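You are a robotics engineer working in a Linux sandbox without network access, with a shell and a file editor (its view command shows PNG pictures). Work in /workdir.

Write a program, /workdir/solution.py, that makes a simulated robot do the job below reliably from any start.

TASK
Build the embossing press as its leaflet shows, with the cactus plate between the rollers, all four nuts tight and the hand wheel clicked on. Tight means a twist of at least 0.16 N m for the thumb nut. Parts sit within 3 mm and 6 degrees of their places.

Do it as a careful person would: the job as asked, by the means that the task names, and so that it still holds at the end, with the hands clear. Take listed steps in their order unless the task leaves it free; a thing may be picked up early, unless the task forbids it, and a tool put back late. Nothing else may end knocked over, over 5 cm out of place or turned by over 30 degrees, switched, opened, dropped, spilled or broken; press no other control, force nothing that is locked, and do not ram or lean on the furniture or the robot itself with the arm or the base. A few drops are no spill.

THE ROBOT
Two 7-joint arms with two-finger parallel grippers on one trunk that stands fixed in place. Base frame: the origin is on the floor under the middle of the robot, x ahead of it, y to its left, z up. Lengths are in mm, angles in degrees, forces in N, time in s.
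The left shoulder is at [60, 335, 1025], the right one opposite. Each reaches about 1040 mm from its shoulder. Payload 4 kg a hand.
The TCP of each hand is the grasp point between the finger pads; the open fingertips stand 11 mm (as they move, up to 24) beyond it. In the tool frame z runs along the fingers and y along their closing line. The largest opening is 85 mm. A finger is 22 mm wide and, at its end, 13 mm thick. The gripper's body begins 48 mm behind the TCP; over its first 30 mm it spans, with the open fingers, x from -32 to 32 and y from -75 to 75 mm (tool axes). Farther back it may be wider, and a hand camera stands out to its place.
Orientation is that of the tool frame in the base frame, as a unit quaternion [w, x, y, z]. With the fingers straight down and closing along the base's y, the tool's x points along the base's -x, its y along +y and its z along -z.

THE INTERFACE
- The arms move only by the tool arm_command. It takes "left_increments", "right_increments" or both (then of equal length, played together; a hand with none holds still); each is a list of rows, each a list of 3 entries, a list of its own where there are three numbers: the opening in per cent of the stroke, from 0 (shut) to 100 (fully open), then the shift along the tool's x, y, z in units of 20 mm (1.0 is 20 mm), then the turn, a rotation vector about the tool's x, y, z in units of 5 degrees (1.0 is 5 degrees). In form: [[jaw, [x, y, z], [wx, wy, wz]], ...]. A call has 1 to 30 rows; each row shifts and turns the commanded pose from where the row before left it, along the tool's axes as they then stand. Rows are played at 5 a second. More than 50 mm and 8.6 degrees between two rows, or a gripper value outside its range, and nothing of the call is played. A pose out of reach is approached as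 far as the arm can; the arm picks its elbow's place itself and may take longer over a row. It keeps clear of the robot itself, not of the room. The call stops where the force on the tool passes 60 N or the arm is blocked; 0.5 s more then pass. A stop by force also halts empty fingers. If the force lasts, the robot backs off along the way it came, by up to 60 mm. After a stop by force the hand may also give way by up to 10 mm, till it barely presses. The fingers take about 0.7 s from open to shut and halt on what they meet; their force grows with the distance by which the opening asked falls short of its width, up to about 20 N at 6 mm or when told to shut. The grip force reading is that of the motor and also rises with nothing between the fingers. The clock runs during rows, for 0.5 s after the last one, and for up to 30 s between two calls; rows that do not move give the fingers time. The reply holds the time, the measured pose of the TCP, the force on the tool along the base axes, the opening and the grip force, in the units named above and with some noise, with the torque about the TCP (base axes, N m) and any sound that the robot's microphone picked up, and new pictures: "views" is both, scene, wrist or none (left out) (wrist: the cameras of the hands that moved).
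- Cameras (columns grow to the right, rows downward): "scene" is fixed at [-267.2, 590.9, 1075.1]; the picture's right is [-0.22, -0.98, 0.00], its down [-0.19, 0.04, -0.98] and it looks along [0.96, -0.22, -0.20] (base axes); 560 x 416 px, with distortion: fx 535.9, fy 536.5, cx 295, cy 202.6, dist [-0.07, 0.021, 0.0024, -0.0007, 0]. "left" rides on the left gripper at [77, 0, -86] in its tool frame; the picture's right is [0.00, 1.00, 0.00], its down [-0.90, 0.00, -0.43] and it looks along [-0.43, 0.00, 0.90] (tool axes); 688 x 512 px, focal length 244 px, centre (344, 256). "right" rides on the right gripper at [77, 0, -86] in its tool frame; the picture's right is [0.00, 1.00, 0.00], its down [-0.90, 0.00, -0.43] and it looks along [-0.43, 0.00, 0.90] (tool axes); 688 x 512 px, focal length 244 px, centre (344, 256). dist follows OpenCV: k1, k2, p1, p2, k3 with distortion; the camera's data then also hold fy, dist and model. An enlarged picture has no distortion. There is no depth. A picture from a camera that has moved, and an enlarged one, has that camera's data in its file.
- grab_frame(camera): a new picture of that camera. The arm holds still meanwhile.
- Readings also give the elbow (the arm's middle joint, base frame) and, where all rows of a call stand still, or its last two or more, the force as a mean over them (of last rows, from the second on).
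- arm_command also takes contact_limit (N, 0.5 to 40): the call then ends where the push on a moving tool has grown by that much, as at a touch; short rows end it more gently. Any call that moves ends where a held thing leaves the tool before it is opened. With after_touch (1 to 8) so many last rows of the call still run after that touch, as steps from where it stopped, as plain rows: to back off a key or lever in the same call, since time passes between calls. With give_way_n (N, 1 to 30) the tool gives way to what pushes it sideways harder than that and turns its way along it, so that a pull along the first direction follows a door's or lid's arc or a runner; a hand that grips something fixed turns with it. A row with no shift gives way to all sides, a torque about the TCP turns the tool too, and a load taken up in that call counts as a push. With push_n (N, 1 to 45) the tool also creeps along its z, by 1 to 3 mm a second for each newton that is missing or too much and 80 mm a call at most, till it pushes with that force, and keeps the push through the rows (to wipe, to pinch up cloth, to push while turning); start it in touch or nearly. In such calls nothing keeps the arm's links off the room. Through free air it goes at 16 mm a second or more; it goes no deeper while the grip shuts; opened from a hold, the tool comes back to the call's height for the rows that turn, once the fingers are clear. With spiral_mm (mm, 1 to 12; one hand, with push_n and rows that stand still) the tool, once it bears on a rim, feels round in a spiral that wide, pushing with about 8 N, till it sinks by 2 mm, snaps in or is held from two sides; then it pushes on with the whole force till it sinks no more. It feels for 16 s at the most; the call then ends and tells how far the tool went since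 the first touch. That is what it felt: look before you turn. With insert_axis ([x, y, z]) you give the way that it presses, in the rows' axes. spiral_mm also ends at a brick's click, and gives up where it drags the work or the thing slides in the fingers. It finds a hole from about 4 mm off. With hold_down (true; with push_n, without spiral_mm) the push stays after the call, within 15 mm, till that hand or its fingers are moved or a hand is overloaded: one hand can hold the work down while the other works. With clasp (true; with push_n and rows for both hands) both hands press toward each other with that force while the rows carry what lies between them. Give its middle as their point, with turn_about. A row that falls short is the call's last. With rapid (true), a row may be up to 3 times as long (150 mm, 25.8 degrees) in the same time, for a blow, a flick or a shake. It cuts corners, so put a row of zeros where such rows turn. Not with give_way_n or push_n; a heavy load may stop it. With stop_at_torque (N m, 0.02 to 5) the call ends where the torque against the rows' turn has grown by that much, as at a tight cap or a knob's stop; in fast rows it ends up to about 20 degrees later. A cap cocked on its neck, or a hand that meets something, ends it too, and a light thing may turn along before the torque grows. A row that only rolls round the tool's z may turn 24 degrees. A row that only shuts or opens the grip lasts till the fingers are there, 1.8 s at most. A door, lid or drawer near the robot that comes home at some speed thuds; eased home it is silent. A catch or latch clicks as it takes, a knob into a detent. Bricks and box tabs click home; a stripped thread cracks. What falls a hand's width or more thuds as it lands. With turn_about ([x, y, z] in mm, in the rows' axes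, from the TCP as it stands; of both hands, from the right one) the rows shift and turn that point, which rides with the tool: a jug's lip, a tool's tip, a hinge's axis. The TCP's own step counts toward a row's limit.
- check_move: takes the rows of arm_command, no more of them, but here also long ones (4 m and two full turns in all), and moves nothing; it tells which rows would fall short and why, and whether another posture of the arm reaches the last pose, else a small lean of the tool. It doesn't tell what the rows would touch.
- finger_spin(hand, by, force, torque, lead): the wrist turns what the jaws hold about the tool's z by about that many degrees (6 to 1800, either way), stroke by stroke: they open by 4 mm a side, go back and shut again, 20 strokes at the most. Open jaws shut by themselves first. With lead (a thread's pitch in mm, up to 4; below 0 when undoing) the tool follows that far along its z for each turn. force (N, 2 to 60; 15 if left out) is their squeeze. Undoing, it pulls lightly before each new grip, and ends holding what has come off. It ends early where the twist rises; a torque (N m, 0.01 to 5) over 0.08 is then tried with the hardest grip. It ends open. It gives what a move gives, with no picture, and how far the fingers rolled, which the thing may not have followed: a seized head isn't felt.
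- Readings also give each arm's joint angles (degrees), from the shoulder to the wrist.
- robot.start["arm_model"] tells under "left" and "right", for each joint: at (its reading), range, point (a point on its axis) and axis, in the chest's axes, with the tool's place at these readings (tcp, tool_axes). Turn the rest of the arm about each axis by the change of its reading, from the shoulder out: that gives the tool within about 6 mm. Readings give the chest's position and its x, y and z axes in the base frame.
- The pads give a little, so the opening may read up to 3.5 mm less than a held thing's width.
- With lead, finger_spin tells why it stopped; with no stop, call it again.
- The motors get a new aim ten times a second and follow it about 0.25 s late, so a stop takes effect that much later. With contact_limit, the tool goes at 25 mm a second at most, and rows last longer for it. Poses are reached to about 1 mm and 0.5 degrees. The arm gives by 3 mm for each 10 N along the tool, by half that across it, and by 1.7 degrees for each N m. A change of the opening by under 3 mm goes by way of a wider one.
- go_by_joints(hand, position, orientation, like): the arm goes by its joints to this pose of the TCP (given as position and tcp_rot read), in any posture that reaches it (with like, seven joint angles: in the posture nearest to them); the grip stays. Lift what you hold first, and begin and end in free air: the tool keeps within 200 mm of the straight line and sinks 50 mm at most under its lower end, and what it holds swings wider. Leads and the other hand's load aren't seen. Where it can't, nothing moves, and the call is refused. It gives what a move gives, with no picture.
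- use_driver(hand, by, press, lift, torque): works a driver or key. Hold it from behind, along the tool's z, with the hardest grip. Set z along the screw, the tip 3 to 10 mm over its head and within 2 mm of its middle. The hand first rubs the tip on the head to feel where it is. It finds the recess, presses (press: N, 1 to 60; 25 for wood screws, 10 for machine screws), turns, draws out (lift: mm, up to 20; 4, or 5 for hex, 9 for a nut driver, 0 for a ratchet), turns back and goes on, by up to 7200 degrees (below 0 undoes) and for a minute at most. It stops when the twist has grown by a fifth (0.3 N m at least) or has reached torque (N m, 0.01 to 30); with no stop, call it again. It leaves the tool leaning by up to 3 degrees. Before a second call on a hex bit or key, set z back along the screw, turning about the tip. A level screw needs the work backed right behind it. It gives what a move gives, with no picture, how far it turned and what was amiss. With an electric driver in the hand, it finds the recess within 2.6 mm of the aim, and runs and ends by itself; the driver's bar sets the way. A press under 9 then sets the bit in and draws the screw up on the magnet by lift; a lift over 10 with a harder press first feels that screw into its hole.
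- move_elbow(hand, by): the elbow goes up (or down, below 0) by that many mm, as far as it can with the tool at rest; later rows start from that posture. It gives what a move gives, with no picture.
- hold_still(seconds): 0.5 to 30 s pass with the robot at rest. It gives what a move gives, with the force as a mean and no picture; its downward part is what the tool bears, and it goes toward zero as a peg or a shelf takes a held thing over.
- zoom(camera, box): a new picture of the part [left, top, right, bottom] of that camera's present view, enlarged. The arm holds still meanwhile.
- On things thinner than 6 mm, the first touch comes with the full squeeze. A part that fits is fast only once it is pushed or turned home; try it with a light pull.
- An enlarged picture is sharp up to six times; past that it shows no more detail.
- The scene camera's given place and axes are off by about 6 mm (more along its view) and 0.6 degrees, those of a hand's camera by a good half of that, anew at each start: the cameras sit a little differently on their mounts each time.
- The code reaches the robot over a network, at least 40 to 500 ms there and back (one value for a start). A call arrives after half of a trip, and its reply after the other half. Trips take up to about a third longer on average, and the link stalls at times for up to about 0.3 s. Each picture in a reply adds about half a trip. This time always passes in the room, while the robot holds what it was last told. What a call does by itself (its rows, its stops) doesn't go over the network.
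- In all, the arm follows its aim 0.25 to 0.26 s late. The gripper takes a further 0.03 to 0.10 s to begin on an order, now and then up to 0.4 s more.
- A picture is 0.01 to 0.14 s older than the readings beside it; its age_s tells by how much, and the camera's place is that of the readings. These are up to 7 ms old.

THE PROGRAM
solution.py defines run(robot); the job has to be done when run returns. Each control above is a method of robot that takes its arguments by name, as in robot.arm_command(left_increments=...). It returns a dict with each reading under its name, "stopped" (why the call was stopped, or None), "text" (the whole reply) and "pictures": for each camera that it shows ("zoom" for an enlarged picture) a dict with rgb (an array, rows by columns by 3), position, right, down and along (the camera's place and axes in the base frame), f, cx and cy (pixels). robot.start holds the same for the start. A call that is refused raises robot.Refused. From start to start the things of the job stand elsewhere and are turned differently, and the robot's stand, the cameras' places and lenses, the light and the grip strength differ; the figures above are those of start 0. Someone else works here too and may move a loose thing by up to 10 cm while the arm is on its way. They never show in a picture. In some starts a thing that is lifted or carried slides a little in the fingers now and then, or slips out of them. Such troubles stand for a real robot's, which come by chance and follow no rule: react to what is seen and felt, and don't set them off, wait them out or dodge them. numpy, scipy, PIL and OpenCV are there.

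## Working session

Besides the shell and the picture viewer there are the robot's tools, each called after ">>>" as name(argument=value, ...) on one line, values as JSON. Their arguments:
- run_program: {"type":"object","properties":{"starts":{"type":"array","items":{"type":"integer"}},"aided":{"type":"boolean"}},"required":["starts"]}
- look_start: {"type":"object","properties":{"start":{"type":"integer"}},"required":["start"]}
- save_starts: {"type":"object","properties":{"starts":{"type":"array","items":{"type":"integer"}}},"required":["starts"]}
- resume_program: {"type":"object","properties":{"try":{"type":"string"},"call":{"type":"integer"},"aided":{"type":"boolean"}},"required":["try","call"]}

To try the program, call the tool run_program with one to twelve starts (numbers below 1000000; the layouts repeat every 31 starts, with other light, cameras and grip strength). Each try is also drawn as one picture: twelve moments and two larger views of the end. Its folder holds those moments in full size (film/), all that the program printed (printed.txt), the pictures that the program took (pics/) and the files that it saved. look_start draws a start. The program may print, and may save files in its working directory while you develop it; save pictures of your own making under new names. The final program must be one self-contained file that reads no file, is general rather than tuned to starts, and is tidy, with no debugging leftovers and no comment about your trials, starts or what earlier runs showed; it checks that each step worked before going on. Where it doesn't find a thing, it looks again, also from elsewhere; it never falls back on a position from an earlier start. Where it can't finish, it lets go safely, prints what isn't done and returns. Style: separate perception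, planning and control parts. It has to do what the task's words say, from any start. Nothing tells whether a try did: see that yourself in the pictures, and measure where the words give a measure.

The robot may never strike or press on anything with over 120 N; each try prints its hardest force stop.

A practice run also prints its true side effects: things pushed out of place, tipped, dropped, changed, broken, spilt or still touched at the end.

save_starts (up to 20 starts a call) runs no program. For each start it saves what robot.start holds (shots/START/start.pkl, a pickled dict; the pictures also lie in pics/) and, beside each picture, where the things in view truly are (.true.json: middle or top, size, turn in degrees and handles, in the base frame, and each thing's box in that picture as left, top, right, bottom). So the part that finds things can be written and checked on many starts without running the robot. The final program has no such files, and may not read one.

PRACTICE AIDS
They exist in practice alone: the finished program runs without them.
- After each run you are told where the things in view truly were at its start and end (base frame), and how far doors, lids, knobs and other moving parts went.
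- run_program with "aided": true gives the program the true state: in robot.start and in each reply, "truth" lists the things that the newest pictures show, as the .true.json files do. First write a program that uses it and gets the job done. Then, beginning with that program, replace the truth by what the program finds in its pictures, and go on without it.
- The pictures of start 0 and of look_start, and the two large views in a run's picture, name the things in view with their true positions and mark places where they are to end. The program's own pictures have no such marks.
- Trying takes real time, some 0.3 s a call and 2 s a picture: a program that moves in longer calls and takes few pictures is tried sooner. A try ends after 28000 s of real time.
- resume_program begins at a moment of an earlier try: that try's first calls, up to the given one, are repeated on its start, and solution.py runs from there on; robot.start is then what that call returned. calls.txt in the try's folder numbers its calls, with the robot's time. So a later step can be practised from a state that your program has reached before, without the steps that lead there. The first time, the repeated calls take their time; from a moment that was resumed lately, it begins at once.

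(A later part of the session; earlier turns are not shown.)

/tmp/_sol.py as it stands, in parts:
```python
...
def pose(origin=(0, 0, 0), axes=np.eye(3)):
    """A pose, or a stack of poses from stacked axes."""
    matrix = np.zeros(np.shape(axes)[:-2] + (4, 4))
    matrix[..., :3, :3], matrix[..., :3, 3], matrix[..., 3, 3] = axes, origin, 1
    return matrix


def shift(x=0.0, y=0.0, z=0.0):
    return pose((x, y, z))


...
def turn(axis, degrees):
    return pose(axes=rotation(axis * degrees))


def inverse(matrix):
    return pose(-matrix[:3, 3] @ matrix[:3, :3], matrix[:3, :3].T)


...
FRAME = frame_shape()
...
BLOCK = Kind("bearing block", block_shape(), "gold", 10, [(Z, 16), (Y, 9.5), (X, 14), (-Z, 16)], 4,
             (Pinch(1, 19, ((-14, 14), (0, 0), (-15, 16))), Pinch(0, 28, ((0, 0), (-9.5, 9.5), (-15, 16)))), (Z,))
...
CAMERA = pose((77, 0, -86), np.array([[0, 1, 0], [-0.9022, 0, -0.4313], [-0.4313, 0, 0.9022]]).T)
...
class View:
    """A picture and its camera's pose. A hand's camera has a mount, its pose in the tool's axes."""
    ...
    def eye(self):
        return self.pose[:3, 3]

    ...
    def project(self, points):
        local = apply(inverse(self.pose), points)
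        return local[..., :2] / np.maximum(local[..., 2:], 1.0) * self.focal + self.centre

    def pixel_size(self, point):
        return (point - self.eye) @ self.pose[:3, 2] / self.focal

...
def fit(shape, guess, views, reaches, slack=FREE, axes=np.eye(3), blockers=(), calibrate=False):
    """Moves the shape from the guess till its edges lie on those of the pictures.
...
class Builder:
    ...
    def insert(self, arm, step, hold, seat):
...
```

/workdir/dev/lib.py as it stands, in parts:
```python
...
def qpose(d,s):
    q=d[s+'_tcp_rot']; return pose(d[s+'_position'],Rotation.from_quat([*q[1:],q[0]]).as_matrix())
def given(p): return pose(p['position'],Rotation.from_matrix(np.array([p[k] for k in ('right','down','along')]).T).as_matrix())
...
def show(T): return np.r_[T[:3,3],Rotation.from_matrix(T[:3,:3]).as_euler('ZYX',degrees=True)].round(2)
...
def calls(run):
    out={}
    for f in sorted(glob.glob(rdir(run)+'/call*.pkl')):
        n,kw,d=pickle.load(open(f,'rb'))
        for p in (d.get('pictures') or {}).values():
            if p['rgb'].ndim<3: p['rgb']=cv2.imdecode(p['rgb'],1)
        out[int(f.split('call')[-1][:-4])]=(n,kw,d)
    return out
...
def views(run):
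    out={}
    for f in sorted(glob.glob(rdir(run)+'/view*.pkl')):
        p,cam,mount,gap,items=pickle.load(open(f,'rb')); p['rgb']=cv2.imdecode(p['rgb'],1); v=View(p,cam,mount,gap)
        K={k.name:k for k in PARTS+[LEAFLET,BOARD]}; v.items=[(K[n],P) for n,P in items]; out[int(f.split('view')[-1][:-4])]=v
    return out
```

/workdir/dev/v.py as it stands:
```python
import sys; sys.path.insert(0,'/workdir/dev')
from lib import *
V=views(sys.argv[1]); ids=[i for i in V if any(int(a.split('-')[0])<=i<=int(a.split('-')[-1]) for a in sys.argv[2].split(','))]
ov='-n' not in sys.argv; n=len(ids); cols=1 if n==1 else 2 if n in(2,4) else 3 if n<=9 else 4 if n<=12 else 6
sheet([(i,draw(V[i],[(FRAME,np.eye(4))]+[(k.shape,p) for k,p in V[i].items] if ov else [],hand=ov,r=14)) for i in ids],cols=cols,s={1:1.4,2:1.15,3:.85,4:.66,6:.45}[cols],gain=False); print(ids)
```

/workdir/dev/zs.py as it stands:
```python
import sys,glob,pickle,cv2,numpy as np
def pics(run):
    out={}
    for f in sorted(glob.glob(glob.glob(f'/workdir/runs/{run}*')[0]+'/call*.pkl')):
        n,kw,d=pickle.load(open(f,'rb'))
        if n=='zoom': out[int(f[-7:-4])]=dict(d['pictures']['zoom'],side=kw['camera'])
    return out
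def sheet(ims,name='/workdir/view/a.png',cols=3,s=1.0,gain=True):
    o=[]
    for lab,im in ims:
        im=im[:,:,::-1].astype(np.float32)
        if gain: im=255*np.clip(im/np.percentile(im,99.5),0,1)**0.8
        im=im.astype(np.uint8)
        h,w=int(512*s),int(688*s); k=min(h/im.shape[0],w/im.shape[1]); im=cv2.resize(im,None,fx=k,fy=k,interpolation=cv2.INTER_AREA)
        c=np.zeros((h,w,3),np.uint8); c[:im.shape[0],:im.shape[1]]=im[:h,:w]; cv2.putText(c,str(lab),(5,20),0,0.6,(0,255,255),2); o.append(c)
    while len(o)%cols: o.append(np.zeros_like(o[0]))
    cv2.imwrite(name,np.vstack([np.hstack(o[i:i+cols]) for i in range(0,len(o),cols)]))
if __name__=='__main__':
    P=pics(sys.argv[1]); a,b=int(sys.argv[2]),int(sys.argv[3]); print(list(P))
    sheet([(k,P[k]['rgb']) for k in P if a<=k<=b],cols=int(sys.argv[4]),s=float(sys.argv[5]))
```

```bash
cd /workdir; cat > /tmp/a.py <<'E'
import sys; sys.path.insert(0,'/workdir/dev')
from lib import *
V=views('014_start18'); v0=V[61]; out=pickle.load(open('runs/015_start18/exp.pkl','rb'))
tool=v0.pose@inverse(v0.mount); m0=None; c=np.zeros(3); rows=[]
for m,d,p in out:
    c=c+m; T=tool@shift(*c); v=View(p,T@v0.mount,v0.mount,19)
    f=fit(FRAME,np.eye(4),[v],(3,1.5,1),(3,3,3,.03,.03,.03),blockers=[(BLOCK.shape,T@shift(z=30)@turn(X,180))])
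    true=inverse(f.place)@T; M=qpose(d,'left'); G=given(p)@inverse(CAMERA)
    if m0 is None: m0=M; G0=G
    e=(inverse(T)@true)[:3,3]; r=(inverse(m0@shift(*c))@M)[:3,3]; g=(inverse(G0@shift(*c))@G)[:3,3]; rows.append(np.r_[e,r,g])
    print(m,e,r,g,round(f.support,2))
rows=np.array(rows); print(rows.std(0)); print([np.corrcoef(rows[:,k],rows[:,3+k])[0,1].round(2) for k in range(3)],[np.corrcoef(rows[:,k],rows[:,6+k])[0,1].round(2) for k in range(3)])
E
export OMP_NUM_THREADS=1 OPENBLAS_NUM_THREADS=1; python3 /tmp/a.py
```

```text
(0, 0, 0) [-1.08 -1.03  2.3 ] [0. 0. 0.] [0. 0. 0.] 0.74
(2, 0, 0) [-1.39 -1.79  1.33] [ 0.4  -1.57 -0.69] [ 0.14  0.14 -0.9 ] 0.73
(-2, 0, 0) [-1.1  -1.14  1.68] [0.64 0.5  1.  ] [ 1.73  0.24 -0.61] 0.73
(2, 0, 0) [-0.52 -1.45  1.94] [0.41 1.27 0.5 ] [ 0.26 -0.74 -1.94] 0.74
(-2, 0, 0) [-0.72 -1.31  1.74] [0.64 0.64 1.  ] [ 0.23 -0.36 -1.36] 0.72
(2, 0, 0) [-1.03 -0.94  2.06] [ 0.26  0.56 -0.3 ] [ 1.89 -0.32 -0.67] 0.74
(-2, 0, 0) [-1.29 -0.95  1.37] [-1.13  1.13 -1.01] [ 0.52 -0.14 -1.12] 0.75
(0, 0.3, 0) [-0.76 -0.45  2.01] [ 1.21  1.32 -0.51] [ 2.32  1.49 -1.44] 0.74
(0, -0.3, 0) [-1.35 -1.02  1.19] [-0.14  0.14 -0.1 ] [-0.44 -0.56 -1.52] 0.73
(0, 0.3, 0) [-1.33 -1.18  1.46] [ 0.   -0.16 -0.  ] [-0.46 -0.72 -1.24] 0.74
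(0, -0.3, 0) [-0.42 -1.35  2.08] [ 1.55 -0.28  1.  ] [ 1.48 -0.25 -0.55] 0.74
(0, 0.3, 0) [-1.32 -1.26  2.37] [-0.07 -0.08  1.1 ] [-0.11 -0.97 -0.98] 0.71
(0, -0.3, 0) [-1.33 -0.85  2.28] [0.   0.29 1.1 ] [-0.13 -0.65 -0.79] 0.73
(0, 0, -12) [-0.93 -1.3   2.74] [-0.42 -1.04  0.2 ] [ 0.14 -0.47 -0.17] 0.71
(0, 0, 12) [-1.64 -0.99  2.75] [-0.21  0.78  1.  ] [-0.22  0.49 -0.58] 0.74
(0, 0, -12) [-1.51 -1.68  2.05] [ 0.36 -0.55  0.2 ] [-0.42 -0.72 -1.46] 0.71
(0, 0, 12) [-1.97 -1.66  2.32] [-0.07  0.08  1.3 ] [ 0.25  0.12 -0.51] 0.74
(0, 0, -12) [-1.82 -0.14  1.81] [-1.05  2.99  0.69] [-0.7   0.96 -0.35] 0.73
(0, 0, 12) [-1.03 -0.9   1.72] [-1.13  0.43 -0.5 ] [ 0.5  -0.68 -0.77] 0.72
(0, 0, 0) [-1.05 -0.88  1.9 ] [-1.06  0.5  -0.3 ] [ 0.37 -0.68 -0.46] 0.72
(0, 0, 0) [-1.01 -0.89  1.88] [-1.06  0.5  -0.4 ] [ 0.38 -0.69 -0.55] 0.73
[0.38 0.38 0.41 0.73 0.91 0.69 0.8  0.61 0.48]
[np.float64(0.43), np.float64(0.76), np.float64(0.5)] [np.float64(0.55), np.float64(0.45), np.float64(0.45)]
```

```bash
cd /workdir; cat > /tmp/a.py <<'E'
import sys; sys.path.insert(0,'/workdir/dev')
from lib import *
C=calls('014_start18'); V=views('014_start18')
print(sorted(V))
ids=sorted(V)
# raw readings
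last=None; R={}
for i,(n,kw,d) in C.items():
    if 'left_position' in d: last=d
    if n=='zoom': R[i]=qpose(last,'left')
m0=V[ids[0]].mount; m1=V[61].mount
print(show(inverse(m0)@m1), C[0][2]['pictures']['left']['f'])
ids=[i for i in ids if i<130 and V[i].pixel_size(40*Z)*V[i].focal<420 and abs(V[i].project(40*Z)-V[i].size/2).max()<250]
B=np.mean([V[i].pose@inverse(m1)@inverse(R[i]) for i in ids[4:7]],0); B=pose(B[:3,3],Rotation.from_matrix(B[:3,:3]).as_matrix())
for i in ids: V[i].pose=B@R[i]@m1; V[i].mount=m1
print([(i,round(V[i].pixel_size(40*Z)*V[i].focal)) for i in ids])
f0={i:V[i].focal for i in ids}
for sub in (ids[:4],ids[4:],ids):
  for k in (0.985,1,1.015):
    for i in ids: V[i].focal=f0[i]*k
    f=fit(FRAME,np.eye(4),[V[i] for i in sub],(4,2,1,1),(30,30,.3,.02,.02,3),calibrate=True)
    print(len(sub),k,show(f.place),show(f.mount),round(f.support,3))
E
export OMP_NUM_THREADS=1 OPENBLAS_NUM_THREADS=1; python3 /tmp/a.py
```

```text
[3, 5, 7, 9, 11, 13, 15, 17, 19, 21, 23, 26, 31, 35, 37, 43, 47, 50, 53, 58, 61, 63, 70, 72, 74, 76, 81, 84, 86, 92, 96, 98, 100, 105, 109, 111, 117, 119, 121, 123]
[-4.48  2.71  0.02 -0.79 -0.03 -0.18] 244.3
[(3, 209), (5, 196), (7, 199), (9, 222), (11, 331), (35, 185), (37, 186), (43, 161), (61, 186), (63, 186), (70, 159), (84, 171), (86, 169), (92, 162), (109, 178), (111, 180), (117, 180)]
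4 0.985 [-1.21  0.29 -0.04 -0.11  0.    0.02] [-0.3  -0.39  1.81  0.19 -0.03 -0.23] 0.757
4 1 [-1.33  0.73 -0.08 -0.12 -0.    0.01] [-0.37  0.18 -0.79  0.18 -0.05  0.01] 0.755
4 1.015 [-1.71  1.61 -0.06 -0.23 -0.01 -0.01] [-0.2  -0.24 -3.49  0.14 -0.19  0.05] 0.74
13 0.985 [ 0.51 -0.49 -0.   -0.4  -0.04 -0.04] [ 0.43 -0.76  2.66  0.46 -0.23 -0.24] 0.684
13 1 [ 0.74 -0.53 -0.02 -0.51 -0.03 -0.04] [ 0.71 -0.27 -0.    0.55 -0.29 -0.07] 0.68
13 1.015 [ 0.87 -0.68 -0.04 -0.59 -0.02 -0.05] [ 1.1   0.4  -2.49  0.56 -0.39  0.13] 0.677
17 0.985 [ 0.13 -0.59 -0.12 -0.24 -0.04 -0.02] [ 0.31 -0.45  2.73  0.32 -0.12 -0.24] 0.707
17 1 [ 0.25 -0.58 -0.2  -0.32 -0.04 -0.04] [ 0.5   0.16  0.17  0.38 -0.17 -0.05] 0.702
17 1.015 [ 0.26 -0.65 -0.3  -0.44 -0.03 -0.05] [ 0.87  0.66 -2.2   0.42 -0.27  0.1 ] 0.695
```

```bash
cd /workdir; cat >> /tmp/a.py <<'E'
for i in ids:
    V[i].focal=f0[i]
    bl=[(k.shape,p) for k,p in V[i].items]
    f=fit(FRAME,np.eye(4),[V[i]],(4,2,1,1),(5,5,5,.1,.1,.3),blockers=bl)
    print(i,show(f.place),round(f.support,2),f.count,show(V[i].pose@inverse(m1)))
E
sed -i 's/^for sub in (ids\[:4\],ids\[4:\],ids):/for sub in ():/' /tmp/a.py; export OMP_NUM_THREADS=1 OPENBLAS_NUM_THREADS=1; python3 /tmp/a.py | tail -17; python3 dev/v.py 014_start18 3,5,61,43
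```

```text
3 [-0.82  1.   -2.13  0.16 -0.07  0.14] 0.78 324 [  29.64 -103.68  176.21  106.38   -9.45 -177.16]
5 [-1.4   1.34  0.2  -0.02  0.05 -0.22] 0.76 370 [ -81.74  -10.29  198.59   92.19   14.16 -161.57]
7 [-1.94 -0.93 -1.41  0.07 -0.08  0.08] 0.78 277 [   7.05 -106.22  178.16   56.88  -13.    161.41]
9 [-0.29  0.56 -0.33  0.01  0.14  0.06] 0.72 399 [-117.62   -4.31  158.63   33.29  -16.96  158.39]
11 [ 0.64 -0.29  0.55  0.09 -0.01 -0.15] 0.78 266 [-64.64 -57.6  289.58  88.43  -5.94 167.83]
35 [ 1.88 -0.9   1.36  0.06 -0.14 -0.07] 0.66 248 [   4.44   39.84  129.1    -0.7     8.   -179.84]
37 [ 1.16 -1.47  0.4   0.1  -0.12  0.03] 0.66 252 [   5.27   38.84  129.81   -0.69    8.04 -179.73]
43 [ 2.73 -1.39  0.56 -0.07 -0.22 -0.12] 0.7 237 [  11.89   38.96   95.33   -0.69    7.53 -179.77]
61 [ 0.63 -0.38  0.34  0.11  0.02  0.03] 0.71 194 [ -0.94 -39.48 125.95  -0.7   -0.46 179.83]
63 [ 0.27 -1.35  1.32  0.29  0.02 -0.15] 0.7 194 [   0.68  -40.42  124.66   -0.44   -0.73 -179.94]
70 [ 0.42 -0.6  -0.46  0.27 -0.16  0.21] 0.71 207 [  -1.71  -42.52   94.97   -0.55   -1.45 -179.27]
84 [ 0.25 -0.38 -0.6   0.39  0.01 -0.24] 0.71 226 [  -1.64    1.7   108.35   89.25   -0.19 -179.94]
86 [ 0.63 -1.53 -1.52  0.07 -0.03 -0.24] 0.69 223 [  1.61   0.24 106.47  89.66   0.3  179.77]
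92 [ 1.31 -1.48 -1.86  0.02 -0.05 -0.14] 0.7 333 [   0.01    0.98   98.36   89.66    0.64 -179.84]
109 [ 0.32  0.24 -0.06 -0.17 -0.01 -0.13] 0.66 182 [ -1.59  41.22 116.87  -0.44  -0.78 179.96]
111 [ 0.7  -0.69  0.3   0.03 -0.06 -0.21] 0.67 181 [  0.79  39.37 118.09  -0.95  -0.82 179.86]
117 [ 1.52 -0.91  1.09 -0.03 -0.16 -0.32] 0.72 202 [  -0.12   39.87  118.58   -1.31   -0.9  -179.73]
[3, 5, 43, 61]
```

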